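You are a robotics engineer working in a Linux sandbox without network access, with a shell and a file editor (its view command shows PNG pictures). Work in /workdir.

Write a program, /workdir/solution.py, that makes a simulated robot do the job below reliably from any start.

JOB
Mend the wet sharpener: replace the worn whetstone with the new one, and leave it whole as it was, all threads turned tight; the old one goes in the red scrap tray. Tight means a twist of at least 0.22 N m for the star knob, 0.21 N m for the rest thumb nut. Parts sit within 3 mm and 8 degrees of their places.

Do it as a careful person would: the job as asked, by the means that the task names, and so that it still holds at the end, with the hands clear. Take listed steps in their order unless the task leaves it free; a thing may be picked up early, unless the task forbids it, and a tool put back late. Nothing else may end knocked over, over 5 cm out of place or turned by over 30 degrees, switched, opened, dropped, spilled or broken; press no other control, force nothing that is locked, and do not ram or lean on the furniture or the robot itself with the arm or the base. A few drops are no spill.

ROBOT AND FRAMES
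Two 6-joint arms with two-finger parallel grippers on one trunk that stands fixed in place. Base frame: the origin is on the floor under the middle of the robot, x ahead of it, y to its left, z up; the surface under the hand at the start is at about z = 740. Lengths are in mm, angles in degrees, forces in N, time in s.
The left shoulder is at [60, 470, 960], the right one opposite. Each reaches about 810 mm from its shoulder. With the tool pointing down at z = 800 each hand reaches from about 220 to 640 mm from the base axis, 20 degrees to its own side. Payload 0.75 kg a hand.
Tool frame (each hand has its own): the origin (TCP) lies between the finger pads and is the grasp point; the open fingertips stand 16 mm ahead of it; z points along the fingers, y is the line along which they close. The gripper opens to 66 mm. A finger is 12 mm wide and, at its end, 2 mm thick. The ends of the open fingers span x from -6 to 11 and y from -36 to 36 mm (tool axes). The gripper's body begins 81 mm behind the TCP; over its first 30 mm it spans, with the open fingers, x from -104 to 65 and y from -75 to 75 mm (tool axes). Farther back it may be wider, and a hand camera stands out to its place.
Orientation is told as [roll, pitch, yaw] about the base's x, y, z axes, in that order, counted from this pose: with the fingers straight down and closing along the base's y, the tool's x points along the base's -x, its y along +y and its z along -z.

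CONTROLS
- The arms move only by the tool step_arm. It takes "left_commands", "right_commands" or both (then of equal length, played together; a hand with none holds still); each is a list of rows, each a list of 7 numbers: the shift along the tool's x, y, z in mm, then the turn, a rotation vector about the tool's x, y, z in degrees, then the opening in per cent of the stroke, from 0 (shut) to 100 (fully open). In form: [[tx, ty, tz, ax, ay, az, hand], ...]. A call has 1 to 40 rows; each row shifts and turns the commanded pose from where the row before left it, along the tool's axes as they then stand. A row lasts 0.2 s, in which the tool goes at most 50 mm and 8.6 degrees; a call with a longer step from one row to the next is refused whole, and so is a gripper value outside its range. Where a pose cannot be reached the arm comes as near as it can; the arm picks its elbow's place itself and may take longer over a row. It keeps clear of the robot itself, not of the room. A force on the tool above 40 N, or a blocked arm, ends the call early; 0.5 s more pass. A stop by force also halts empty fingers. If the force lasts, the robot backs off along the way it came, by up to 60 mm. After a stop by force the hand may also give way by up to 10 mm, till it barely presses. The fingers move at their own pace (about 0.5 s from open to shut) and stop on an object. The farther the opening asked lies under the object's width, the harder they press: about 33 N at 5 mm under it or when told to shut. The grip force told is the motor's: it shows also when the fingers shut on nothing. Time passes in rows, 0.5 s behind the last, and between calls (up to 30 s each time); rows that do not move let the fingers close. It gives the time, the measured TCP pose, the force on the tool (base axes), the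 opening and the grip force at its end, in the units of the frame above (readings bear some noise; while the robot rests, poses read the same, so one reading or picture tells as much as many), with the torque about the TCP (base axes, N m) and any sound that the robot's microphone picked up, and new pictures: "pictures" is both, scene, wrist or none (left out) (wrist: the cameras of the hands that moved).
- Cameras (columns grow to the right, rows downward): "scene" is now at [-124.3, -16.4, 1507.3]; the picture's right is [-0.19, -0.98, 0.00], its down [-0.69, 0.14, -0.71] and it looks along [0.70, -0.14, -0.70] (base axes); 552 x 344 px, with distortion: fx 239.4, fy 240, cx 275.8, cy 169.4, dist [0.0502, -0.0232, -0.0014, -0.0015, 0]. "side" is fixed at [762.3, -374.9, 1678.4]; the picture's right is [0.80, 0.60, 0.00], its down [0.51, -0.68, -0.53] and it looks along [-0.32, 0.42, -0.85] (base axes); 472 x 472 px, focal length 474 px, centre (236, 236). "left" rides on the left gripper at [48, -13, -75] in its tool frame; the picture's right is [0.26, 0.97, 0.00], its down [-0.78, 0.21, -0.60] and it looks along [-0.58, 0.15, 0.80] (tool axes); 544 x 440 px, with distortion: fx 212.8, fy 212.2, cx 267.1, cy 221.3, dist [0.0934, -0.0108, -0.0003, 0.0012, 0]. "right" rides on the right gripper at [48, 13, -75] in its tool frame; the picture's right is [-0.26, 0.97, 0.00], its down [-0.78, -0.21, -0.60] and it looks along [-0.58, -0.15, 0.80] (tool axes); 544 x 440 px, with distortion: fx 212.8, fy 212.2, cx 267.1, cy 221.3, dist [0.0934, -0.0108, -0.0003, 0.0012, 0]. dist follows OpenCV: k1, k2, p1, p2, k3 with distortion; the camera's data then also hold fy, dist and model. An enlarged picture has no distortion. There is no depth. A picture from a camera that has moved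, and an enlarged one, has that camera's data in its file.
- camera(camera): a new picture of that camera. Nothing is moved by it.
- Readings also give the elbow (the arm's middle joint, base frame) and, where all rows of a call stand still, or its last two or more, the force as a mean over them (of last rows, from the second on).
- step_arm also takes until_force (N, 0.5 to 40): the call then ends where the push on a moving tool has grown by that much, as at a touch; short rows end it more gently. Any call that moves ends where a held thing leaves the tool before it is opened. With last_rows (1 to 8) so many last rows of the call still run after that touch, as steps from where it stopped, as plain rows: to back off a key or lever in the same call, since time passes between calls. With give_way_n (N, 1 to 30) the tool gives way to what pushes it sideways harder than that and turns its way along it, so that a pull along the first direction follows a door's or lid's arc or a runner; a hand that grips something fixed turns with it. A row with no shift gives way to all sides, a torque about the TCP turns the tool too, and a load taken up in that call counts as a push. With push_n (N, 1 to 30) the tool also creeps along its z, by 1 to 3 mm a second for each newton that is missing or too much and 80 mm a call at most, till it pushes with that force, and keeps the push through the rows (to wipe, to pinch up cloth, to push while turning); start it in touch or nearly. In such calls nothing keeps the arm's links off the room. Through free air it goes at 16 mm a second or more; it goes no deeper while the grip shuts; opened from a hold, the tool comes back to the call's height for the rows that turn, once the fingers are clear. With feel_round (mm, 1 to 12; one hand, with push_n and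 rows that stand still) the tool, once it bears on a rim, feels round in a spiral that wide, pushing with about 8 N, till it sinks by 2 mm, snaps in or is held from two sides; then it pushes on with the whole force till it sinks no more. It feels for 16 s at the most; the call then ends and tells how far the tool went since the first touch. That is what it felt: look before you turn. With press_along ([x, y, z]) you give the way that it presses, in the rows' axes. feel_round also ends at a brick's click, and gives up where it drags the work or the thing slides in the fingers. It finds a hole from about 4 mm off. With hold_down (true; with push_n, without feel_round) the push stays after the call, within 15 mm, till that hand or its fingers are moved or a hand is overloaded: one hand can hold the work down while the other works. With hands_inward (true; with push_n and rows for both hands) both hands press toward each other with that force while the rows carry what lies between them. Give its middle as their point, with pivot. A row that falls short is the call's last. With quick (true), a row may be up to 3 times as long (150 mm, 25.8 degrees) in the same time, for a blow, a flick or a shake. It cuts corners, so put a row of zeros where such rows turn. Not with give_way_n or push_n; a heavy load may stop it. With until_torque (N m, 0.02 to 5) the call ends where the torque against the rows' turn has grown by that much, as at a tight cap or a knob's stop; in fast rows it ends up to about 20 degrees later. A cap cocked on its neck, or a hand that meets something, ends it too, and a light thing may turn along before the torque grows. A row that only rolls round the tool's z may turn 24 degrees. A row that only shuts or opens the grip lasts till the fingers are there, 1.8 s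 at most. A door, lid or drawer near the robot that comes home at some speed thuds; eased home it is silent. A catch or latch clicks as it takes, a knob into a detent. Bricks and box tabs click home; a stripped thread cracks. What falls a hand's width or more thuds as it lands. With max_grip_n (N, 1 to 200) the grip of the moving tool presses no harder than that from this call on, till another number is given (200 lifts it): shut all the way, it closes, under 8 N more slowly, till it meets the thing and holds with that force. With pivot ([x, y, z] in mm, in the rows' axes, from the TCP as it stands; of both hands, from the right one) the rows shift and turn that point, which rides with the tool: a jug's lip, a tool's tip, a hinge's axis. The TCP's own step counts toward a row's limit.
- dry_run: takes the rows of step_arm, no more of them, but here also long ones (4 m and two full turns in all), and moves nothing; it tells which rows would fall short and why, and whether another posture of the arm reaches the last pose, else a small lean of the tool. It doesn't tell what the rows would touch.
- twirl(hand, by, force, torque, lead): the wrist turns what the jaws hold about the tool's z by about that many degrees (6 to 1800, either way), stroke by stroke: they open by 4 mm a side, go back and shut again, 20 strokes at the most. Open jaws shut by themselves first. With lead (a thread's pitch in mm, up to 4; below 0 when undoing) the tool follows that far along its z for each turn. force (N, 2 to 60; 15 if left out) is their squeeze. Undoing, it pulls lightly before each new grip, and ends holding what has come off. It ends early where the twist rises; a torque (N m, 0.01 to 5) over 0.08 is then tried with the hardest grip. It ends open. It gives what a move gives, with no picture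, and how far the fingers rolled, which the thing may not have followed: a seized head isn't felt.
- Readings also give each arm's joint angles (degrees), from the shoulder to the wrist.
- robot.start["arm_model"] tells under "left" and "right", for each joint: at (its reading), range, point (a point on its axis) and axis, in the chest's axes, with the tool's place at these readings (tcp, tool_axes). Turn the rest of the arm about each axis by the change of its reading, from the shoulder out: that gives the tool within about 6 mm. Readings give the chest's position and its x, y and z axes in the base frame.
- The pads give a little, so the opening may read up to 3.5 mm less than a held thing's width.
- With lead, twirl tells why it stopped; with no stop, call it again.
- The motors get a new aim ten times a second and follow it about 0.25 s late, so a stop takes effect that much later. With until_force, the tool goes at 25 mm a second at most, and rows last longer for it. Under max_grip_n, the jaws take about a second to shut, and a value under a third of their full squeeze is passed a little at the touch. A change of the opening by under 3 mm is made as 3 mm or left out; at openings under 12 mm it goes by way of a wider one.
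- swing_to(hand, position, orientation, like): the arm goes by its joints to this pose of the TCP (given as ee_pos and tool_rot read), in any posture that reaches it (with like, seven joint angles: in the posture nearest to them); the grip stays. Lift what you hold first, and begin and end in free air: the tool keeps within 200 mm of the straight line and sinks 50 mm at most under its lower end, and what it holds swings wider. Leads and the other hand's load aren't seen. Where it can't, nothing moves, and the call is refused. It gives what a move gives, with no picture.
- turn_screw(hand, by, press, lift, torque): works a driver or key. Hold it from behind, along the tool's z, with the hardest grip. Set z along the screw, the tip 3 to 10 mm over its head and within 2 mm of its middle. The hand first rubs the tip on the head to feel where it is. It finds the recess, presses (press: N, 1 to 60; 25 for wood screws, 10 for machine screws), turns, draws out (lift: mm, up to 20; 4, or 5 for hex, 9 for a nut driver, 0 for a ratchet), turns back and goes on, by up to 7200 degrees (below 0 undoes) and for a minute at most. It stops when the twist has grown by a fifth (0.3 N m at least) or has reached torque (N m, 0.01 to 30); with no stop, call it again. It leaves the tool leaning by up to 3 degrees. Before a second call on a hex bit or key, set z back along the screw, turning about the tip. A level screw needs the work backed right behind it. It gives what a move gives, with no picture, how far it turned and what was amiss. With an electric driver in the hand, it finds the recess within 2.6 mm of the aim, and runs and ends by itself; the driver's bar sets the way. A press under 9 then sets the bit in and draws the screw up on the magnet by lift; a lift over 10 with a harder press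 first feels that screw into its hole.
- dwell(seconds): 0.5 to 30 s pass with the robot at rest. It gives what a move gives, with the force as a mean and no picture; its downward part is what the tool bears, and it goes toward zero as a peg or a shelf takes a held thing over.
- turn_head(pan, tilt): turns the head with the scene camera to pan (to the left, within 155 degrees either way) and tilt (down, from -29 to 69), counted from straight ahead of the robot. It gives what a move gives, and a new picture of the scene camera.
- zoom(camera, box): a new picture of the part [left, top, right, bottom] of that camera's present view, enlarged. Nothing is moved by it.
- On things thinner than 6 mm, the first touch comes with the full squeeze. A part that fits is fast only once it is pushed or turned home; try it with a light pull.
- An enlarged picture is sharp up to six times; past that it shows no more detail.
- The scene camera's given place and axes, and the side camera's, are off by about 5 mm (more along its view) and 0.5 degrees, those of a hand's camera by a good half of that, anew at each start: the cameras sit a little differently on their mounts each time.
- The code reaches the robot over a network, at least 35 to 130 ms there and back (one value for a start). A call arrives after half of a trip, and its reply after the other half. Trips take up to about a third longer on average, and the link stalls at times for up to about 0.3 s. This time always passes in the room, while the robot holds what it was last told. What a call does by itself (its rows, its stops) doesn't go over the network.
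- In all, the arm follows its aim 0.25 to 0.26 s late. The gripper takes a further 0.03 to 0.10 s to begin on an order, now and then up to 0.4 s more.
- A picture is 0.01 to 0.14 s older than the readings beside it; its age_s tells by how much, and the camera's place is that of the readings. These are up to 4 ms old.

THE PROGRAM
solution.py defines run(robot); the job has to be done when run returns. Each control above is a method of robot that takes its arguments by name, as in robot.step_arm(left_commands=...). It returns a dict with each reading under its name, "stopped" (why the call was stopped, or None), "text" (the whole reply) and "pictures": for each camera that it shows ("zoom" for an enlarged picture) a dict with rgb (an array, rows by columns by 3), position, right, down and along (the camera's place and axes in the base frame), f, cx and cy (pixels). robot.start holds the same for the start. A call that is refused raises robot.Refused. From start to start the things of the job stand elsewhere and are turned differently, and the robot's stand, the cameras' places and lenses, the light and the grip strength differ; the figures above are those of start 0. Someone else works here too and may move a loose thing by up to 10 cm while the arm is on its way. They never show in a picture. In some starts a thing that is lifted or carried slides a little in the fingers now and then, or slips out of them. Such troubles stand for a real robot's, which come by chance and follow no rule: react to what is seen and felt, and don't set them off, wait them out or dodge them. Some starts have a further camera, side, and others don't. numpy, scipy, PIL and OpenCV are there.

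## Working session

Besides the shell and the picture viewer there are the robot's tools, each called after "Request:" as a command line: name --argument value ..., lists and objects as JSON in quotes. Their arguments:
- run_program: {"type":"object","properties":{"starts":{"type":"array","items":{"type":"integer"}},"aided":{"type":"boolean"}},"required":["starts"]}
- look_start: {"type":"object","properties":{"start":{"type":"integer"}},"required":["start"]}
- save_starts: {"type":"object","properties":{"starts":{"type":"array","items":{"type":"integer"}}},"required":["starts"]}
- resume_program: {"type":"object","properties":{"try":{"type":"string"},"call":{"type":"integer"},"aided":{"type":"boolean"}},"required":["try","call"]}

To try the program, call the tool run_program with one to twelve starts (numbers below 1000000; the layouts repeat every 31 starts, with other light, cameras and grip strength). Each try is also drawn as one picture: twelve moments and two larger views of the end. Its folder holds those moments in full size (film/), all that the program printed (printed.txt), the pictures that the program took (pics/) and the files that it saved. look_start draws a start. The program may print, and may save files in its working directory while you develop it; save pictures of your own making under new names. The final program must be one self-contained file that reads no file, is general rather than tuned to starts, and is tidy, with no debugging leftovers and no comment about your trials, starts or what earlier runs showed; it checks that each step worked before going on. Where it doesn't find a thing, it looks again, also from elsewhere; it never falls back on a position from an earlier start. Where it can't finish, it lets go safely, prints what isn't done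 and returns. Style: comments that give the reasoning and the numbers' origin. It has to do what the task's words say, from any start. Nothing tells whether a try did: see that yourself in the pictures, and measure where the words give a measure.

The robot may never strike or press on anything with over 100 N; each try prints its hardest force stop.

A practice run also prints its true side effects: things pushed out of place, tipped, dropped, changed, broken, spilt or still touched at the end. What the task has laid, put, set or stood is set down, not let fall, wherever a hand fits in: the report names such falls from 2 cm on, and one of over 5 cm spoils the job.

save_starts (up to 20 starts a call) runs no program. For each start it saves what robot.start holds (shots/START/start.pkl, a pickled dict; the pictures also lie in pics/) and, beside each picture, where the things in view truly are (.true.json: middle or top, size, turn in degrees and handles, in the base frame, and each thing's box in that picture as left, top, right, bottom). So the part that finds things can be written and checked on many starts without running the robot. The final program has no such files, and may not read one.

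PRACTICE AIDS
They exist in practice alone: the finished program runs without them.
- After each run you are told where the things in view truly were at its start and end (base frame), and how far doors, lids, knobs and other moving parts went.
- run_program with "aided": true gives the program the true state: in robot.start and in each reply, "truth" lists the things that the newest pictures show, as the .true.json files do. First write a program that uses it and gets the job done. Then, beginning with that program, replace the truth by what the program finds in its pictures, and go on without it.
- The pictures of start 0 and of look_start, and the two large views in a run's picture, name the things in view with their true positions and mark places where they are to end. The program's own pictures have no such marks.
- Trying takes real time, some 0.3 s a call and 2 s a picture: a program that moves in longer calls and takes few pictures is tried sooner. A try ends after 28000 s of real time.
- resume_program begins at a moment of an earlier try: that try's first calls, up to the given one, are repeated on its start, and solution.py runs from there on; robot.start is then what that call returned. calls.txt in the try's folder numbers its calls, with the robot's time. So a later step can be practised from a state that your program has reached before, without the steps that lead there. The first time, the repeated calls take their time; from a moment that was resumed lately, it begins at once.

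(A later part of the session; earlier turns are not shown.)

```bash
cd /workdir && wc -l src/*.py && cat src/1_geometry.py src/2_*.py src/3_*.py
```

```text
  135 src/1_geometry.py
  241 src/2_shapes.py
  210 src/3_vision.py
  167 src/4_model.py
  185 src/5_arm.py
  247 src/6_hand.py
  162 src/7_bench.py
  362 src/8_job.py
 1709 total
"""Replace the worn whetstone of the wet sharpener with the new one.

The sharpener comes apart from the top: drip feeder, two thumb nuts, tool rest, star knob and
flange are laid on its board, the worn stone goes into the tray, and the new stone and the other
parts go back in reverse order, as the leaflet shows.

The fits leave one or two millimetres, and the arms' readings are off by far more than that. So
all places come from the cameras: outline models of the sharpener and its parts are matched to the
edges in the pictures. The match of the sharpener calibrates the hand that took the picture; the
match of a part tells where it lies, or how it sits between the fingers.

Lengths are in mm, angles in degrees, forces in N and torques in N m. A pose is a 4 x 4 matrix,
and is given in the sharpener's frame unless said otherwise: the origin lies on the board's top
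under the spindle, x points to the drip feeder, y to the left and z up.
"""
from collections import namedtuple
from functools import lru_cache

import cv2
import numpy as np
from scipy.linalg import block_diag
from scipy.spatial import ConvexHull


class Trouble(Exception):
    """A step went wrong in a way that a fresh attempt may put right."""


class GiveUp(Exception):
    """The job cannot be carried on."""


# ------------------------------------------------------------------------------------- geometry

EX, EY, EZ = np.eye(3)
ORIGIN = np.zeros(3)
DOWN = np.diag([-1.0, 1.0, -1.0])       # the tool's axes at roll, pitch and yaw zero


def length(v):
    return np.linalg.norm(v, axis=-1)


def unit(v):
    v = np.asarray(v, float)
    return v / np.maximum(length(v), 1e-9)[..., None]


def turn(vector):
    """The rotation matrix of a rotation vector."""
    return cv2.Rodrigues(np.radians(np.asarray(vector, float)))[0]


def turn_vector(R):
    """The rotation vector of a rotation matrix."""
    skew = np.array([R[2, 1] - R[1, 2], R[0, 2] - R[2, 0], R[1, 0] - R[0, 1]]) / 2
    return unit(skew) * np.degrees(np.arctan2(length(skew), (np.trace(R) - 1) / 2))


def frame(R=np.eye(3), place=ORIGIN):
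    T = np.eye(4)
    T[:3, :3], T[:3, 3] = R, place
    return T


def at(x=0, y=0, z=0, yaw=0):
    """The pose of an upright thing."""
    return frame(turn(yaw * EZ), (x, y, z))


def down(place, yaw=0, pitch=0):
    """The pose of a tool that points down; pitch leans the hand to its camera's side."""
    return frame(turn(yaw * EZ) @ turn(-pitch * EY) @ DOWN, place)


def up(T, by):
    return at(z=by) @ T


def inverse(T):
    return frame(T[:3, :3].T, -T[:3, :3].T @ T[:3, 3])


def apply(T, points):
    return np.asarray(points, float) @ T[:3, :3].T + T[:3, 3]


def shifted(T, change, pivot):
    """T, shifted by change[:3] and turned about the pivot by change[3:]."""
    R = turn(change[3:])
    return frame(R, pivot + change[:3] - R @ pivot) @ T


def offset(T, reference, point=ORIGIN):
    """The shift (of a point that rides with the pose) and the turn from the reference to T."""
    return np.r_[apply(T, point) - apply(reference, point),
                 turn_vector(T[:3, :3] @ reference[:3, :3].T)]


def heading(v):
    return np.degrees(np.arctan2(v[1], v[0]))


def upright(T):
    return at(*T[:3, 3], heading(T[:, 0]))


def tilt(T):
    return np.degrees(np.arccos(min(1.0, abs(T[2, 2]))))


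def spaced(low, high, step):
    """Even steps, none longer than step, from low to high."""
    return np.linspace(low, high, int(np.ceil(abs(high - low) / step)) + 1)


def eased(count):
    """Shares of a way, slow at both ends, with no step longer than one in count."""
    return (1 - np.cos(np.linspace(0, np.pi, int(count * np.pi / 2) + 2)[1:])) / 2


def lattice(*axes):
    return np.stack(np.meshgrid(*axes, indexing="ij"), -1).reshape(-1, len(axes))


def variances(*spreads):
    return np.diag(np.square(np.hstack(spreads).astype(float)))


def kalman(state, covariance, slope, residual, noise):
    """A state and its covariance after a measurement that differs by residual."""
    gain = covariance @ slope.T @ np.linalg.inv(slope @ covariance @ slope.T + noise)
    return state + gain @ residual, covariance - gain @ slope @ covariance


# --------------------------------------------------------------------------------------- shapes
# A shape tells which of its edges face an eye, which lines of sight it blocks and which ground it
# covers. Edges are rows of 12 numbers: a point, the edge's direction, the outward direction and
# a tone, which is how the shape's colour differs from its background's (a direction in Lab).
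# Going by colour differences rather than colours makes the match indifferent to light and cast.

ANY = (0, 0, 0)
DARK, BRIGHT = (-1, 0, 0), (1, 0, 0)
GREEN, BLUE, RED = (0, -1, 0), (0, 0, -1), (0, 0.9, 0.45)
ORANGE, BRASS = (0.1, 0.7, 0.7), (0.3, 0, 0.95)
BLACK_ON_GREEN = (-0.7, 0.7, 0)


def edge_rows(points, along, outward, tone, keep=slice(None)):
    columns = [np.broadcast_to(c, points.shape) for c in (points, along, outward, tone)]
    return np.hstack(columns)[keep]


def straight_edge(a, b, outward, tone, step):
    count = max(4, int(length(b - a) / step))
    shares = (np.arange(count) + 0.5) / count
    return edge_rows(a + shares[:, None] * (b - a), unit(b - a), outward, tone)


def compass(radius, step):
    """Angles round a circle, about step apart on it, and the outward direction at each."""
    count = max(15, int(2 * np.pi * radius / step))
    angles = (np.arange(count) + 0.5) * 2 * np.pi / count
    return angles, np.stack([np.cos(angles), np.sin(angles), np.zeros(count)], 1)


def slab_span(eye, sights, low, high):
    """The shares of the lines of sight at which they enter and leave the range low to high."""
    sights = np.where(np.abs(sights) < 1e-9, 1e-9, sights)
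    a, b = (low - eye) / sights, (high - eye) / sights
    return np.minimum(a, b), np.maximum(a, b)


def tube_span(eye, sights, radius):
    """As slab_span, for an endless tube round the z axis."""
    square = length(sights[:, :2]) ** 2 + 1e-12
    middle = -(sights[:, :2] @ eye[:2]) / square
    room = middle ** 2 - (eye[:2] @ eye[:2] - radius ** 2) / square
    half = np.sqrt(np.maximum(room, 0))
    return np.where(room > 0, middle - half, 9.0), np.where(room > 0, middle + half, -9.0)


class Round:
    """An upright cylinder or ring. show names the edges that are sharp enough to match:
    top, far (the top's far half), foot, side, bore and floor (the bore's lower end)."""

    def __init__(self, radius, z, place=(0, 0), bore=0, tone=ANY, show=""):
        self.radius, self.bore, self.tone, self.show = radius, bore, tone, show.split()
        self.bottom, self.top = z
        self.axis = np.array([*place, 0.0])
        self.middle = self.axis + self.top * EZ

    def edges(self, eye, step):
        eye = eye - self.axis
        for name in self.show:
            if name == "side":
                yield from self.sides(eye, step)
                continue
            radius, sign = (self.bore, -1) if name in ("bore", "floor") else (self.radius, 1)
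            _, out = compass(radius, step)
            rim, along = self.axis + radius * out, np.cross(EZ, out)
            facing = sign * (out @ eye - radius) > 0
            if name in ("foot", "floor"):
                yield edge_rows(rim + self.bottom * EZ, along, -EZ, self.tone, facing)
            else:
                # Where the wall faces the eye, the top borders on the shape's own colour.
                tone = np.where(facing[:, None], 0, self.tone)
                keep = ~facing if name == "far" else slice(None)
                yield edge_rows(rim + self.top * EZ, along, sign * out, tone, keep)

    def sides(self, eye, step):
        distance = length(eye[:2])
        if distance > 1.3 * self.radius:
            for sign in (-1, 1):
                angle = np.arctan2(eye[1], eye[0]) + sign * np.arccos(self.radius / distance)
                out = np.array([np.cos(angle), np.sin(angle), 0])
                foot = self.axis + self.radius * out
                yield straight_edge(foot + (self.bottom + 0.5) * EZ, foot + (self.top - 0.5) * EZ,
                                    out, self.tone, step)

    def hides(self, eye, sights, grow):
        eye = eye - self.axis
        a, b = slab_span(eye[2], sights[:, 2], self.bottom - grow, self.top + grow)
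        c, d = tube_span(eye, sights, self.radius + grow)
        enter, leave = np.maximum(np.maximum(a, c), 0), np.minimum(np.minimum(b, d), 1)
        if not self.bore:
            return enter < leave
        c, d = tube_span(eye, sights, self.bore - grow)
        return (enter < leave) & ((enter < c) | (d < leave))

    def covers(self, points):
        distance = np.hypot(points[:, 0] - self.axis[0], points[:, 1] - self.axis[1])
        return (distance <= self.radius) & (distance >= self.bore)


class Star(Round):
    """An upright prism whose radius swells five times round by the height of its lobes."""

    def __init__(self, radius, lobe, z, tone):
        super().__init__(radius, z, tone=tone)
        self.lobe = lobe

    def edges(self, eye, step):
        angles, out = compass(self.radius, step)
        radius = (self.radius + self.lobe * np.cos(5 * angles))[:, None]
        swell = (-5 * self.lobe * np.sin(5 * angles))[:, None]
        rim, along = radius * out, unit(radius * np.cross(EZ, out) + swell * out)
        normal = np.cross(along, EZ)
        facing = (normal * (eye - rim)).sum(1) > 0
        yield edge_rows(rim + self.top * EZ, along, normal, self.tone, ~facing)
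        yield edge_rows(rim + self.bottom * EZ, along, -EZ, self.tone, facing)

    def hides(self, eye, sights, grow):
        # The shape's own edges (grow < 0) can only be hidden by its core.
        core = Round(self.radius + np.sign(grow) * self.lobe, (self.bottom, self.top))
        return core.hides(eye, sights, grow)


class Spot:
    """A flat round patch that differs in tone from what surrounds it."""

    def __init__(self, radius, z, tone, place=(0, 0)):
        self.radius, self.top, self.tone, self.middle = radius, z, tone, np.array([*place, z])

    def edges(self, eye, step):
        _, out = compass(self.radius, step)
        yield edge_rows(self.middle + self.radius * out, np.cross(EZ, out), out, self.tone)

    def hides(self, eye, sights, grow):
        return np.zeros(len(sights), bool)

    def covers(self, points):
        return np.zeros(len(points), bool)


class Block:
    """A box with edges rounded by soft; with a wall, it is open at the top. show names the edges to
    match: top, side and foot on the outline, and with crease also between two faces in view."""

    def __init__(self, x, y, z, soft=0, wall=np.inf, tone=ANY, show=""):
        self.low, self.high = np.array([x, y, z], float).T
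        self.soft, self.wall, self.tone, self.show = soft, wall, tone, show.split()
        self.middle, self.top = (self.low + self.high) / 2, z[1]

    def edges(self, eye, step):
        half = (self.high - self.low) / 2 - self.soft
        for axis in range(3):
            along, across, over = np.roll(np.eye(3), -axis, 0)
            for u, v in ((a * across, b * over) for a in (-1, 1) for b in (-1, 1)):
                if ("foot", "side", "top")[int((u + v)[2]) + 1] in self.show:
                    middle, run = self.middle + (u + v) * half, along * half
                    for normal, outward, tone in self.rims(eye - middle, u, v):
                        rim = middle + self.soft * normal
                        yield straight_edge(rim - run, rim + run, outward, tone, step)

    def rims(self, eye, u, v):
        """How the rounded edge between the faces that look along u and v shows to the eye."""
        a, b = eye @ u, eye @ v
        if min(a, b) > self.soft:
            if "crease" in self.show:
                yield unit(u + v), u, ANY
            return
        graze = np.arccos(min(1.0, self.soft / max(np.hypot(a, b), 1e-9)))
        for angle in (np.arctan2(b, a) - graze, np.arctan2(b, a) + graze):
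            if np.cos(angle) > 0 and np.sin(angle) > 0:
                normal = np.cos(angle) * u + np.sin(angle) * v
                yield normal, normal, self.tone

    def hides(self, eye, sights, grow):
        inset = 0.42 * self.soft - grow         # 1 - 1 / sqrt(3): inside the rounded corners
        enter, leave = slab_span(eye, sights, self.low + inset, self.high - inset)
        return (np.maximum(enter.max(1), 0) < np.minimum(leave.min(1), 1)) & np.isinf(self.wall)

    def covers(self, points):
        depth = np.minimum(points[:, :2] - self.low[:2], self.high[:2] - points[:, :2]).min(1)
        return (depth >= 0) & (depth <= self.wall)


class Hull:
    """A dark convex body, with some lines on it to match."""

    def __init__(self, corners, lines=()):
        self.middle, self.lines = np.mean(corners, 0), lines
        self.planes = ConvexHull(corners).equations

    def edges(self, eye, step):
        for a, b in self.lines:
            normal = unit(np.cross(b - a, eye - a))
            yield straight_edge(a, b, normal * np.sign(normal @ (a - self.middle)), DARK, step)

    def hides(self, eye, sights, grow):
        height = self.planes[:, :3] @ eye + self.planes[:, 3] - grow
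        slope = sights @ self.planes[:, :3].T
        crossing = -height / np.where(np.abs(slope) < 1e-9, 1e-9, slope)
        return np.where(slope < 0, crossing, 0).max(1) < np.where(slope >= 0, crossing, 1).min(1)


class Body:
    """Shapes that move as one."""

    def __init__(self, shapes, pose=np.eye(4)):
        self.shapes, self.pose = shapes, pose

    def moved(self, move):
        return Body(self.shapes, move @ self.pose)


class Relief:
    """A map of how high things stand on and round the board. The hands always come straight
    from above, so a hand that clears this map also has a free way there and back."""

    CELL = 2.0
    X, Y = spaced(-300, 400, CELL), spaced(-640, 640, CELL)

    def __init__(self, bodies, margin):
        """Everything counts as wider by the margin."""
        maps = [self.chart(tuple(b.shapes), *b.pose[:3, 3], heading(b.pose[:, 0])) for b in bodies]
        size = 2 * int(round(margin / self.CELL)) + 1
        disc = cv2.getStructuringElement(cv2.MORPH_ELLIPSE, (size, size))
        self.heights = cv2.dilate(np.max(maps, 0), disc)

    @staticmethod
    @lru_cache(32)
    def chart(shapes, x, y, z, yaw):
        local = apply(inverse(at(x, y, 0, yaw)), lattice(Relief.X, Relief.Y, [0]))
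        tops = [np.where(shape.covers(local), shape.top + z, TABLE) for shape in shapes]
        return np.float32(np.max(tops, 0)).reshape(len(Relief.X), len(Relief.Y))

    def under(self, points):
        cells = np.rint((points[:, :2] - (self.X[0], self.Y[0])) / self.CELL).astype(int)
        return self.heights[tuple(np.clip(cells, 0, np.subtract(self.heights.shape, 1)).T)]

    def clearance(self, points):
        return (points[:, 2] - self.under(points)).min()


# --------------------------------------------------------------------------------------- vision

# move: the rigid correction of the bodies; share, count: the edge points that found an edge in
# the picture; covariance: of the correction.
Match = namedtuple("Match", "move share count covariance")
SWELL = 0.5


class View:
    """A picture with its camera. told is the camera's pose in the base frame as the robot gives
    it; pose is the best knowledge of it."""

    def __init__(self, picture):
        # The power lifts the shadows, in which the hand's own work mostly lies.
        rgb = (np.ascontiguousarray(picture["rgb"], np.float32) / 255) ** 0.7
        self.lab = cv2.cvtColor(cv2.GaussianBlur(rgb, (0, 0), 0.7), cv2.COLOR_RGB2Lab)
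        self.size = np.array(rgb.shape[1::-1])
        self.focal = np.array([picture["f"], picture.get("fy", picture["f"])])
        self.centre = np.array([picture["cx"], picture["cy"]]) - 0.5    # counts from pixel middles
        self.distortion = picture.get("dist", np.zeros(5))
        u, _, v = np.linalg.svd(np.transpose([picture[k] for k in ("right", "down", "along")]))
        self.pose = self.told = frame(u @ v, picture["position"])

    @property
    def eye(self):
        return self.pose[:3, 3]

    def pixel_size(self, point):
        return length(point - self.eye) / self.focal[0]

    def project(self, points):
        local = (points - self.eye) @ self.pose[:3, :3]
        depth = np.maximum(local[..., 2], 1e-3)
        x, y = local[..., 0] / depth, local[..., 1] / depth
        square = np.minimum(x * x + y * y, 4.0)     # the lens polynomial folds back farther out
        k1, k2, p1, p2, k3 = self.distortion
        radial = 1 + square * (k1 + square * (k2 + square * k3))
        u = x * radial + 2 * p1 * x * y + p2 * (square + 2 * x * x)
        v = y * radial + 2 * p2 * x * y + p1 * (square + 2 * y * y)
        return np.stack([u, v], -1) * self.focal + self.centre

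    def shows(self, points):
        pixels = self.project(points)
        ahead = unit(points - self.eye) @ self.pose[:3, 2] > 0.45
        return ahead & ((pixels > 3) & (pixels < self.size - 4)).all(-1)

    def gradients(self, blur):
        """The colour step across and down the picture, scaled to the height of a sharp edge."""
        lab = cv2.GaussianBlur(self.lab, (0, 0), blur)
        return [cv2.Sobel(lab, -1, *order) / 8 * 2.5 * blur for order in ((1, 0), (0, 1))]


def hidden(eye, points, bodies, grow, short):
    """Which points lie behind the bodies, were these larger by grow. The last stretch (short) of
    each line of sight is left out, so that a thing doesn't hide what it merely touches."""
    sights = points - eye - short * unit(points - eye)
    result = np.zeros(len(points), bool)
    for body in bodies:
        local_eye, local_sights = apply(inverse(body.pose), eye), sights @ body.pose[:3, :3]
        for shape in body.shapes:
            result |= shape.hides(local_eye, local_sights, grow)
    return result


class Outline:
    """Points on the edges that the bodies show to a camera, some pixels (spacing) apart, each
    with its tone and with the outward normal of its edge in the picture. With others given, it
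    holds only the points that are in the picture and not behind those."""

    def __init__(self, view, bodies, others=None, spacing=4.0):
        rows = [np.zeros((0, 12))]
        for body in bodies:
            eye, R = apply(inverse(body.pose), view.eye), body.pose[:3, :3]
            for shape in body.shapes:
                step = spacing * view.pixel_size(apply(body.pose, shape.middle))
                rows += [np.hstack([apply(body.pose, e[:, :3]), e[:, 3:6] @ R.T, e[:, 6:9] @ R.T,
                                    e[:, 9:]]) for e in shape.edges(eye, step)]
        rows = np.vstack(rows)
        if others is not None:
            rows = rows[view.shows(rows[:, :3])]
            rows = rows[~hidden(view.eye, rows[:, :3], others, 0.7, 5)]
        rows = rows[~hidden(view.eye, rows[:, :3], bodies, -0.25, 0.3)]
        self.points, along, outward, self.tones = np.split(rows, 4, axis=1)
        self.pixels = view.project(self.points)
        self.tangents = unit(view.project(self.points + 0.1 * along) - self.pixels)
        normals = self.tangents[:, ::-1] * (1, -1)
        outward = view.project(self.points + 0.1 * outward) - self.pixels
        self.normals = normals * np.where((outward * normals).sum(1) < 0, -1, 1)[:, None]

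    def contrast(self, steps):
        """How well the colour steps from outside to inside agree with the points' tones."""
        toned = np.maximum((steps * self.tones).sum(-1), 0)
        return np.where(self.tones.any(1), toned, length(steps))

    def nearby_edges(self, view, reach):
        """The four strongest edges within reach (pixels) of each point: their distance along the
        normal, and a weight that is a half for a step of 6 in Lab. Steps under 2.5 are grain."""
        distances = np.arange(-reach - 2, reach + 2.1, 0.5)
        line = self.pixels + distances[:, None, None] * self.normals
        colours = np.mean([sample(view.lab, line + aside * self.tangents)
                           for aside in (-1.2, 0, 1.2)], 0)
        profile = self.contrast(colours[:-4] - colours[4:]).T
        before, middle, after = profile[:, :-2], profile[:, 1:-1], profile[:, 2:]
        height = np.where((middle > before) & (middle >= after) & (middle > 2.5), middle, 0)
        bend = np.minimum(before - 2 * middle + after, -1e-6)
        peak = np.where(height > 0, distances[3:-3] + 0.25 * (before - after) / bend, 0)
        best = np.argsort(-height, 1)[:, :4]
        peak, height = np.take_along_axis(peak, best, 1), np.take_along_axis(height, best, 1)
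        return peak, height / (height + 6)

    def sway(self, view, pivot):
        """How far each point moves along its normal per mm of shift and per degree of turn."""
        shifts = np.transpose([((view.project(self.points + 0.01 * axis) - self.pixels)
                                * self.normals).sum(1) / 0.01 for axis in np.eye(3)])
        return np.hstack([shifts, np.radians(np.cross(self.points - pivot, shifts))])

    def scores(self, view, gradients, placings):
        """For each placing of all the points: how well the picture's edges run through them."""
        right, below = (sample(g, view.project(placings), cv2.BORDER_CONSTANT) for g in gradients)
        across = -right * self.normals[:, :1] - below * self.normals[:, 1:]
        along = length(right * self.tangents[:, :1] + below * self.tangents[:, 1:])
        # An edge of any tone is met by chance more often, so it counts half.
        strength = self.contrast(across) * np.where(self.tones.any(1), 1, 0.5)
        strength = np.maximum(strength - along, 0)
        # Edges that run alike say the same, so each direction counts as much as any other.
        weights = 1 / (np.abs(self.normals @ self.normals.T) ** 16).sum(1)
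        return strength / (strength + 8) @ weights / weights.sum()


def sample(image, pixels, border=cv2.BORDER_REPLICATE):
    pixels = np.clip(pixels, -9, 9999).astype(np.float32)
    return cv2.remap(image, pixels[..., 0], pixels[..., 1], cv2.INTER_LINEAR, borderMode=border)


def match(view, bodies, others, pivot, covariance, reaches):
    """Move the bodies, as far as the covariance (of shift and turn about the pivot) makes likely,
    so that their outline lies on the picture's edges. Each point pulls toward the edges near it,
    ever more narrowly, so that shadows and strange edges lose their hold."""
    # Blur and glints make a thing look larger or smaller by half a pixel or so. This is a seventh
    # unknown, so that it isn't taken for distance.
    prior, move = np.linalg.inv(block_diag(covariance, SWELL ** 2)), np.eye(4)
    for reach in reaches:
        outline = Outline(view, [body.moved(move) for body in bodies], others)
        if len(outline.points) < 8:
            return Match(np.eye(4), 0, 0, covariance)
        distances, weights = outline.nearby_edges(view, reach)
        sway = np.column_stack([outline.sway(view, apply(move, pivot)), np.ones(len(weights))])
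        change, pull_home = np.zeros(7), -prior[:, :6] @ offset(move, np.eye(4), pivot)
        for width in np.geomspace(reach / 2, 0.7, 7):
            near = weights * np.exp(-0.5 * ((distances - (sway @ change)[:, None]) / width) ** 2)
            # 0.15 stands for "none of these edges"; neighbours err alike, so four count as one.
            near /= (near.sum(1, keepdims=True) + 0.15) * 4 * width ** 2
            information = sway.T * near.sum(1) @ sway + prior
            change = np.linalg.solve(information, sway.T @ (near * distances).sum(1) + pull_home)
        move = shifted(move, change[:6], apply(move, pivot))
    found = ((np.abs(distances - (sway @ change)[:, None]) < 1.2) & (weights > 0)).any(1)
    return Match(move, found.mean(), found.sum(), np.linalg.inv(information)[:6, :6])


def best_move(view, bodies, others, moves, blur):
    """Of the given rigid moves, the one that lays the bodies' outline best on the picture."""
    outline = Outline(view, bodies, others, spacing=6)
    if len(moves) == 1 or not len(outline.points):
        return np.eye(4)
    moves = np.array(moves)
    placings = outline.points @ moves[:, :3, :3].transpose(0, 2, 1) + moves[:, None, :3, 3]
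    return moves[outline.scores(view, view.gradients(blur), placings).argmax()]


def fit(view, body, others, moves, covariance, reaches=(6, 3)):
    """The body's pose and its match, starting from the best of the given moves."""
    body = body.moved(best_move(view, [body], others, moves, 1.5))
    found = match(view, [body], others, body.pose[:3, 3], covariance, reaches)
    return found.move @ body.pose, found


def aim_camera(view, bodies, others, span, covariance):
    """Correct the view's pose by bodies whose places are known. The camera may be turned by up
    to span degrees from where it is believed to point."""
    if span:
        sweep = spaced(-span, span, span / 7)
        turns = lattice(sweep, sweep, sweep[3:-3:2]) @ view.pose[:3, :3].T
        moves = [shifted(np.eye(4), np.r_[ORIGIN, vector], view.eye) for vector in turns]
        view.pose = inverse(best_move(view, bodies, others, moves, 2.2)) @ view.pose
    found = match(view, bodies, others, view.eye, covariance, (8, 4, 3) if span else (6, 3))
    view.pose = inverse(found.move) @ view.pose
    return found


def likely_poses(view, shapes, centre, span, yaws, support):
    """The best few upright poses for the shapes within span (in x and y) of the centre, best
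    first. support gives the height at which they would stand at each place."""
    pixel, gradients, found = view.pixel_size(centre), view.gradients(1.4), []
    # The outline changes with the line of sight, so the area is split in tiles of 60 pixels.
    tiles = np.ceil(np.multiply(span, (2, 2)) / (60 * pixel))
    half = span / tiles
    shifts = lattice(*(spaced(-h, h, 2.5 * pixel) for h in half), [0])
    for tile in lattice(*((2 * np.arange(n) + 1 - n) * h for n, h in zip(tiles, half)), [0]):
        places = centre + tile + shifts
        places[:, 2] = support(places)
        if not view.shows(places).any():
            continue
        middle = np.median(places, 0)
        for yaw in yaws:
            outline = Outline(view, [Body(shapes, at(*middle, yaw))], spacing=5)
            scores = outline.scores(view, gradients, outline.points + (places - middle)[:, None])
            found.append((scores.max(), at(*places[scores.argmax()], yaw)))
    return [pose for _, pose in sorted(found, key=lambda pair: -pair[0])[:6]]
```

```bash
cd /workdir && cat src/4_*.py src/5_*.py
```

```text
# ---------------------------------------------------------------------------------------- model
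# The sizes are those of the sharpener, its parts and the gripper, as measured in pictures.

TABLE = -12                             # the board is 12 thick
BOARD_HEIGHT = 740 - TABLE              # over the floor; the table's height is given as 740
DECK = 75                               # the top of the green housing
MIDDLE = np.array([30.0, 0, DECK])      # of the housing; edges to match crowd round it
POSTS = ((-47, 95), (-47, -95))

SHARPENER = Body([
    Block((-120, 180), (-390, 390), (TABLE, 0), tone=DARK, show="top"),                 # board
    Block((-100, 150), (-120, 120), (4, DECK), soft=8, tone=GREEN, show="top side"),    # housing
    Round(80, (DECK, 91), bore=75.5, tone=BLACK_ON_GREEN, show="far side foot"),        # trough
    Block((83, 145), (-31, 31), (DECK, 114.6), show="top side crease"),         # feeder's socket
    Round(22.5, (DECK, 91.4)),                                      # boss that centres the stone
    *(Round(11, (DECK, 113), post, tone=DARK, show="side") for post in POSTS),
    *(Round(4, (113, 136), post) for post in POSTS),                            # threaded studs
    *(Spot(2.75, 137, BRIGHT, post) for post in POSTS)])
SPINDLE_TOP = 134
SPINDLE = Body([Round(5, (91, SPINDLE_TOP - 1)), Spot(3, SPINDLE_TOP, BRIGHT)])
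# The leaflet leans back behind the board; these steps enclose it.
LEAFLET = Body([Block((205 + 20 * k, 400), (-260, 260), (TABLE, 50 + 48 * k)) for k in range(5)])

TIPS = 16.2                             # how far the fingertips stand ahead of the TCP
PADS = np.array([2, 0, TIPS - 5])       # the middle of the pads' last 10 mm


def finger_pair(gap, corners):
    """Both fingers' corners in the tool's frame, from one finger's with y counted from its pad."""
    return [(np.array(corners) + (0, gap / 2, 0)) * (1, sign, 1) for sign in (-1, 1)]


def finger_ends(gap):
    """The fingers' last 47 mm, with the three edges of each that the hand's camera sees sharply."""
    corners = [(7.9, -0.2, 15.2), (-1.5, -0.2, 15.2), (-18, 4.3, -31.7), (7.9, 2.85, 15.2),
               (13.7, 14.7, -12.9), (-1.5, 2.85, 15.2), (21.3, 4.3, -31.7), (17.6, 22.6, -31.7),
               (-18, 22.6, -31.7)]
    return Body([Hull(c, (c[0:2], c[1:3], c[3:5])) for c in finger_pair(gap, corners)])


# Sections through a finger, from its tip to the gripper's body: z, and the ranges of x and y.
FINGER = ((TIPS, (-2, 8), (0, 3)), (-32, (-19, 22), (4.7, 23)), (-50, (-25, 27), (6.5, 28)),
          (-81, (-25, 27), (9.5, 32)))
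FINGER_SECTIONS = np.array([lattice(np.linspace(*x, 6), y, [z]) for z, x, y in FINGER])
# The gripper's body as the robot's description gives it, and the camera's mount behind that.
GRIPPER = np.vstack([lattice(spaced(-104, 65, 13), spaced(-75, 75, 13), [-81]),
                     lattice((-104, 70), spaced(-75, 75, 13), (-96, -111, -130, -150))])


def fingers(gap):
    return Body([Hull(c) for c in finger_pair(gap, FINGER_SECTIONS.reshape(-1, 3))])


def hand_points(gap):
    """Points all over the hand, in the tool's frame."""
    edges = np.linspace(FINGER_SECTIONS[:-1], FINGER_SECTIONS[1:], 7).reshape(-1, 3)
    return np.vstack([GRIPPER, *finger_pair(gap, edges)])


def grips(tips, pitches, yaws=(0,), asides=(0,)):
    """Tool poses in a part's frame, with the fingertips that high over the part's base and the
    gap's middle that far aside from its axis. Pitch gives a hand more reach."""
    return [at(yaw=yaw) @ down((0, aside, tips + 5), 0, pitch) @ frame(place=-PADS)
            for yaw in yaws for pitch in pitches for aside in asides]


class Part(Body):
    """A loose thing; its frame lies in the middle of its base.

    period: the turn after which it looks the same, 0 if it is round
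    seat: its pose on the whole sharpener
    entry: how far over the seat its base is clear of the spindle, studs or socket
    width, opening: the gap of the fingers when they hold it, and when they come down round it
    stand: where it is best laid aside, on the left; mirrored for the right hand
    tight: the twist that the job asks for its thread
    """

    def __init__(self, name, shapes, period=0, seat=None, entry=0, grips=(), width=0, opening=0,
                 weight=0, stand=None, tight=None):
        super().__init__(shapes, seat)
        self.name, self.period, self.seat, self.entry = name, period, seat, entry
        self.grips, self.width, self.opening, self.weight = grips, width, opening, weight
        self.stand, self.tight = stand, tight
        self.spins = [at(yaw=yaw) for yaw in range(0, 360, period or 15)]
        self.height = max(shape.top for shape in shapes)
        ground = lattice(*2 * [spaced(-112, 112, 4)], [0])
        self.outline = ground[np.any([shape.covers(ground) for shape in shapes], 0)]
        self.radius = length(self.outline).max()
        self.untouched, self.threaded = seat is not None, tight is not None

    def guided(self, pose):
        """How far the part has to rise from that pose to be clear of its spindle or socket."""
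        if self.seat is None or length((pose - self.seat)[:2, 3]) > 15:
            return 0
        return max(0, self.entry - (pose - self.seat)[2, 3])


def make_feeder():
    shapes = [Block((-25, 25), (-25, 25), (0, 64.2), soft=4, show="top side"),
              Round(16.5, (64.2, 72.3), tone=BLUE, show="far side foot"),
              Block((-69, -25), (-3.5, 3.5), (12, 32))]
    # The fingertips stay above the spout, so the feeder can be taken by either pair of faces.
    return Part("drip feeder", shapes, 360, at(114, 0, 103), entry=11.6, width=48.9, opening=64,
                grips=grips(39, range(-40, 41, 8), (0, 90, 180, 270)), weight=1.6,
                stand=(-92, 360))


def make_nut(side, post):
    shapes = [Round(13.6, (0, 16), bore=4.2, tone=BRASS, show="far side"),
              Round(13, (15, 16), bore=4.2, show="bore")]       # anything may show through the bore
    return Part(side + " thumb nut", shapes, 0, at(*post, 121), entry=16, width=27.5, opening=44,
                grips=grips(5, spaced(-12, 12, 6)), weight=0.5, stand=(-92, 272), tight=0.21)


def make_rest():
    shapes = [Block((-12.7, 12.7), (-109.6, 109.6), (0, 8), tone=BRIGHT, show="top foot"),
              Block((-3, 3), (-60, 60), (8, 19.5), show="top crease"),
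              *(Spot(4.7, 8, DARK, (0, y)) for _, y in POSTS)]
    # Held a little off its middle, the rib's near end shows in the hand's camera.
    ribs = [grip @ at(x=9) for grip in grips(9.5, (0,), (90, 270))]
    return Part("tool rest", shapes, 360, at(-47, 0, 113), entry=24, width=5.4, opening=20,
                grips=ribs, weight=1.6, stand=(-44, 275))


def make_knob():
    # One pad lies on a lobe, the other across the hollow opposite.
    return Part("star knob", [Star(16.3, 1.87, (9.75, 21), ANY), Round(9, (0, 9.75))], 72,
                at(0, 0, 119, -18), entry=15, width=32.4, opening=52,
                grips=grips(6, spaced(-12, 12, 6), (90, 270)), weight=0.3, stand=(100, 80),
                tight=0.22)


def make_flange():
    shapes = [Round(28.8, (0, 4), tone=BRIGHT, show="far foot"),
              Round(12.7, (4, 14), bore=6.05, show="top bore")]
    return Part("stone flange", shapes, 0, at(0, 0, 105), entry=29, width=25.1, opening=42,
                grips=grips(5.5, spaced(-14, 14, 7)), weight=0.7, stand=(-94, 186))


def make_stone(name, shapes):
    # A stone is wider than the gripper and is taken by its wall. The hand leans so that the inner
    # finger passes beside the spindle; at more than 32 degrees the stone would droop.
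    return Part(name, shapes, 0, at(0, 0, 85), entry=6.4, width=39.5, opening=47,
                grips=grips(9.5, (24, 32), asides=(-45, 45)), weight=4.5, stand=(-45, 200))


def make_worn_stone():
    grooves = map(Spot, (35.4, 38.5, 42, 47.9, 53, 56.9), 6 * [20], 3 * (BRIGHT, DARK))
    return make_stone("worn stone", [Round(64.7, (0, 20), bore=25, show="top"), *grooves])


def make_new_stone():
    stone = make_stone("new stone", [Round(64.7, (0, 20), bore=25, tone=ORANGE,
                                           show="top side foot bore floor")])
    stone.pose, stone.untouched = None, False
    return stone


BATTENS = Round(78, (0, 12))            # encloses the two on which the new stone waits
TRAY_FLOOR = 4


def make_tray():
    return Part("scrap tray", [Block((-93, 93), (-93, 93), (0, TRAY_FLOOR)),
                               Block((-93, 93), (-93, 93), (0, 22), 3.7, 6, RED, "top")], 90)


# ----------------------------------------------------------------------------------------- arms

class Linkage:
    """An arm's geometry in the base frame; the sizes are those of robot.start["arm_model"].
    With all six joints at zero the arm stands straight up."""

    LINKS = np.array([ORIGIN, (59.55, 0, 300), 300 * EZ, ORIGIN, ORIGIN, 199.74 * EZ])
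    UPPER_ARM, FOREARM, HAND = length(LINKS[[1, 2, 5]])
    CRANK = np.degrees(np.arctan2(LINKS[1, 0], LINKS[1, 2]))
    LOW, HIGH = np.array([(-175, -104, 2, -175, -105, -175), (175, 70, 178, 175, 126, 175)])

    def __init__(self, sign, chest):
        self.sign, self.shoulder = sign, np.add(chest, (60, 470 * sign, 0))
        self.axes = np.array([-sign * EZ, EY, EY, -sign * EZ, EY, -sign * EZ])
        # Here, ahead of its shoulder, the hand neither hides the board nor hinders the other.
        self.idle = self.joints(down(self.shoulder + (200, 70 * sign, 80)))

    def frames(self, q):
        T = frame(place=self.shoulder)
        for angle, axis, link in zip(q, self.axes, self.LINKS):
            yield T
            R = turn(angle * axis)
            T = T @ frame(R, R @ link)
        yield T

    def pose(self, q):
        return list(self.frames(q))[-1]

    def slope(self, q, point=ORIGIN):
        """The shift of a point of the tool, and its turn, per degree of each joint."""
        *joints, tool = self.frames(q)
        axes = np.array([T[:3, :3] @ axis for T, axis in zip(joints, self.axes)])
        arms = apply(tool, point) - np.array(joints)[:, :3, 3]
        return np.hstack([np.radians(np.cross(axes, arms)), axes]).T

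    def levers(self, q, point=ORIGIN):
        """The lever (m) with which a weight at that point bears on each joint."""
        return -np.degrees(self.slope(q, point)[2]) / 1000

    def wrist(self, tool):
        """The wrist's middle as seen from the shoulder."""
        return tool[:3, 3] - self.HAND * tool[:3, 2] - self.shoulder

    def joints(self, tool):
        """The joint angles for a pose, with the elbow up."""
        wrist, a, b = self.wrist(tool), self.UPPER_ARM, self.FOREARM
        bend = np.arccos(np.clip((wrist @ wrist - a * a - b * b) / (2 * a * b), -1, 1))
        lift = (np.arctan2(wrist[2], length(wrist[:2]))
                + np.arctan2(b * np.sin(bend), a + b * np.cos(bend)))
        shoulder, elbow = 90 - np.degrees(lift) - self.CRANK, np.degrees(bend) + self.CRANK
        R = (turn(heading(wrist) * EZ) @ turn((shoulder + elbow) * EY)).T @ tool[:3, :3]
        return np.array([-self.sign * heading(wrist), shoulder, elbow, -self.sign * heading(R[:, 2]),
                         np.degrees(np.arccos(np.clip(R[2, 2], -1, 1))),
                         -self.sign * heading((-R[2, 0], R[2, 1]))])


class Drive:
    """Moves an arm's joints to given angles.

    A soft joint with friction stays put while its command lies within some play of it, and is
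    dragged along beyond that. So a command runs ahead of its joint by the play, and above it by
    the droop under the arm's weight and the load. What this leaves over is learnt as it goes.
    """

    # In degrees, and degrees per m of lever; from how the readings follow small steps.
    PLAY = np.array([0.28, 0.16, 0.28, 0.16, 0.13, 0.27])
    PLAY_PER_LEVER = np.array([0, 1.1, 0.46, 0, 0, 0])
    DROOP_PER_LEVER = np.array([0, 2.7, 0.48, 5.2, 3.6, 0])
    STIFFNESS = np.array([3, 3, 2.8, 1, 1.5, 0.5])      # N m per degree
    JITTER = 0.5        # each new command lands about this far (mm) from where it is sent
    STROKE = 66

    def __init__(self, robot, side):
        self.robot, self.side = robot, side
        self.arm = Linkage(1 if side == "left" else -1, robot.start["chest position"])
        self.opening, self.weight, self.load_point = self.STROKE, 0, ORIGIN
        self.bias, self.extra_play = np.zeros(6), np.zeros(6)
        self.read(robot.start)
        self.restart()

    def read(self, reply):
        self.reply, self.gap = reply, reply[self.side + "_finger_gap"]
        roll, pitch, yaw = reply[self.side + "_tool_rot"]
        tool = frame(turn(yaw * EZ) @ turn(pitch * EY) @ turn(roll * EX) @ DOWN,
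                     reply[self.side + "_ee_pos"])
        # Joints and pose are both rounded to 0.1; each is the sharper in other directions.
        q = np.delete(reply[self.side + "_joint angles"], 2)
        self.q, _ = kalman(q, np.eye(6), self.arm.slope(q), offset(tool, self.arm.pose(q)),
                           variances(3 * [2], 3 * [1]))
        self.twist = tool[:3, 2] @ reply[self.side + "_ft_torque"]

    def restart(self):
        """At the start and after a stop the command is not told; it must be about the one that
        keeps the arm where it is. Its error is a rigid move about where it stands now."""
        self.command = self.aim(self.q, 0)
        self.anchor = self.command[:3, 3]
        self.doubt = variances(3 * [3], 3 * [0.4], 6 * [0.12], 6 * [0.07])

    def play(self, q):
        return self.PLAY + self.PLAY_PER_LEVER * np.abs(self.arm.levers(q)) + self.extra_play

    def aim(self, q, way):
        """The command that leaves the joints at q when they come this way (1, -1, or 0: idle)."""
        droop = (self.DROOP_PER_LEVER * self.arm.levers(q)
                 + self.weight * self.arm.levers(q, self.load_point) / self.STIFFNESS)
        return self.arm.pose(q - droop - self.bias + way * self.play(q))

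    def row(self, shift=ORIGIN, spin=ORIGIN):
        self.command = self.command @ frame(turn(spin), shift)
        return [*map(float, shift), *map(float, spin), 100 * self.opening / self.STROKE]

    def rows_to(self, aim):
        """Rows to that command, within a row's limits of 50 mm and 8.6 degrees."""
        count = int((length(offset(aim, self.command).reshape(2, 3)) / (49, 8.5)).max()) + 1
        for left in range(count, 0, -1):
            step = inverse(self.command) @ aim
            yield self.row(step[:3, 3] / left, turn_vector(step[:3, :3]) / left)

    def run(self, rows, **options):
        """Play the rows. Returns why the robot stopped early, if it did."""
        for first in range(0, len(rows), 40):
            self.read(self.robot.step_arm(**{self.side + "_commands": rows[first:first + 40]},
                                          **options))
            if self.reply["stopped"]:
                self.restart()
                break
        return self.reply["stopped"]

    def follow(self, path, free=True, **options):
        """Go through the joint angles of the path, about a row each. Only a move through free
        air tells anything about the arm itself."""
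        start, q, way, rows = self.q, self.q, np.zeros(6), []
        for goal in path:
            moving = np.abs(goal - q) > 0.04        # less is lost in the readings' rounding
            q, way = np.where(moving, goal, q), np.where(moving, np.sign(goal - q), way)
            rows += self.rows_to(self.aim(q, way))
        stopped = self.run(rows, **options)
        if stopped:
            raise Trouble(stopped)
        if free:
            self.learn(q, way, np.abs(q - start))

    def learn(self, expected, way, distance):
        """Share the joints' miss out among the command's error, their bias and their play."""
        miss, slipped = self.q - expected, (way == 0) & (np.abs(self.q - expected) > 0.12)
        way = np.where(slipped, np.sign(miss), way)
        miss += slipped * way * self.play(expected)
        rigid = np.eye(6)
        rigid[:3, 3:] = np.radians(np.cross(np.eye(3), self.command[:3, 3] - self.anchor)).T
        gearing = np.linalg.pinv(self.arm.slope(expected), 1e-4)
        slope = np.hstack([gearing @ rigid, np.eye(6), -np.diag(way)])
        # The straighter the arm, the farther its joints turn for the command's jitter.
        scatter = np.hypot(0.1, self.JITTER * length(gearing[:, :3]))
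        # The bias wanders with the posture, and a miss far beyond the usual means it has jumped.
        jump = np.maximum(np.abs(miss) - 3 * scatter, 0)
        self.doubt += variances(np.zeros(6), 0.02 + 0.004 * np.minimum(distance, 25) + jump / 2,
                                6 * [0.01])
        noise = variances(np.where(way == 0, 99, scatter))
        change, self.doubt = kalman(np.zeros(18), self.doubt, slope, miss, noise)
        self.command = shifted(self.command, change[:6], self.anchor)
        self.bias += change[6:12]
        self.extra_play = np.clip(self.extra_play + change[12:], -0.12, 0.4)

    def relax(self, **options):
        """Put the commands in the middle of the play, where the joints hold best."""
        self.follow([self.q], free=False, **options)

    def picture(self):
        self.relax(pictures="wrist")
        return self.reply["pictures"][self.side]

    def bear(self, weight, point=ORIGIN):
        self.weight, self.load_point = weight, point
        self.relax()

    def set_jaws(self, opening):
        self.opening = opening
        self.run([self.row()])

    def roll(self, angle, step=24, **options):
        """Turn the last joint alone, clockwise as seen from behind the tool."""
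        count = int(np.ceil(abs(angle) / step))
        return self.run([self.row(spin=angle / count * EZ) for _ in range(count)], **options)
```

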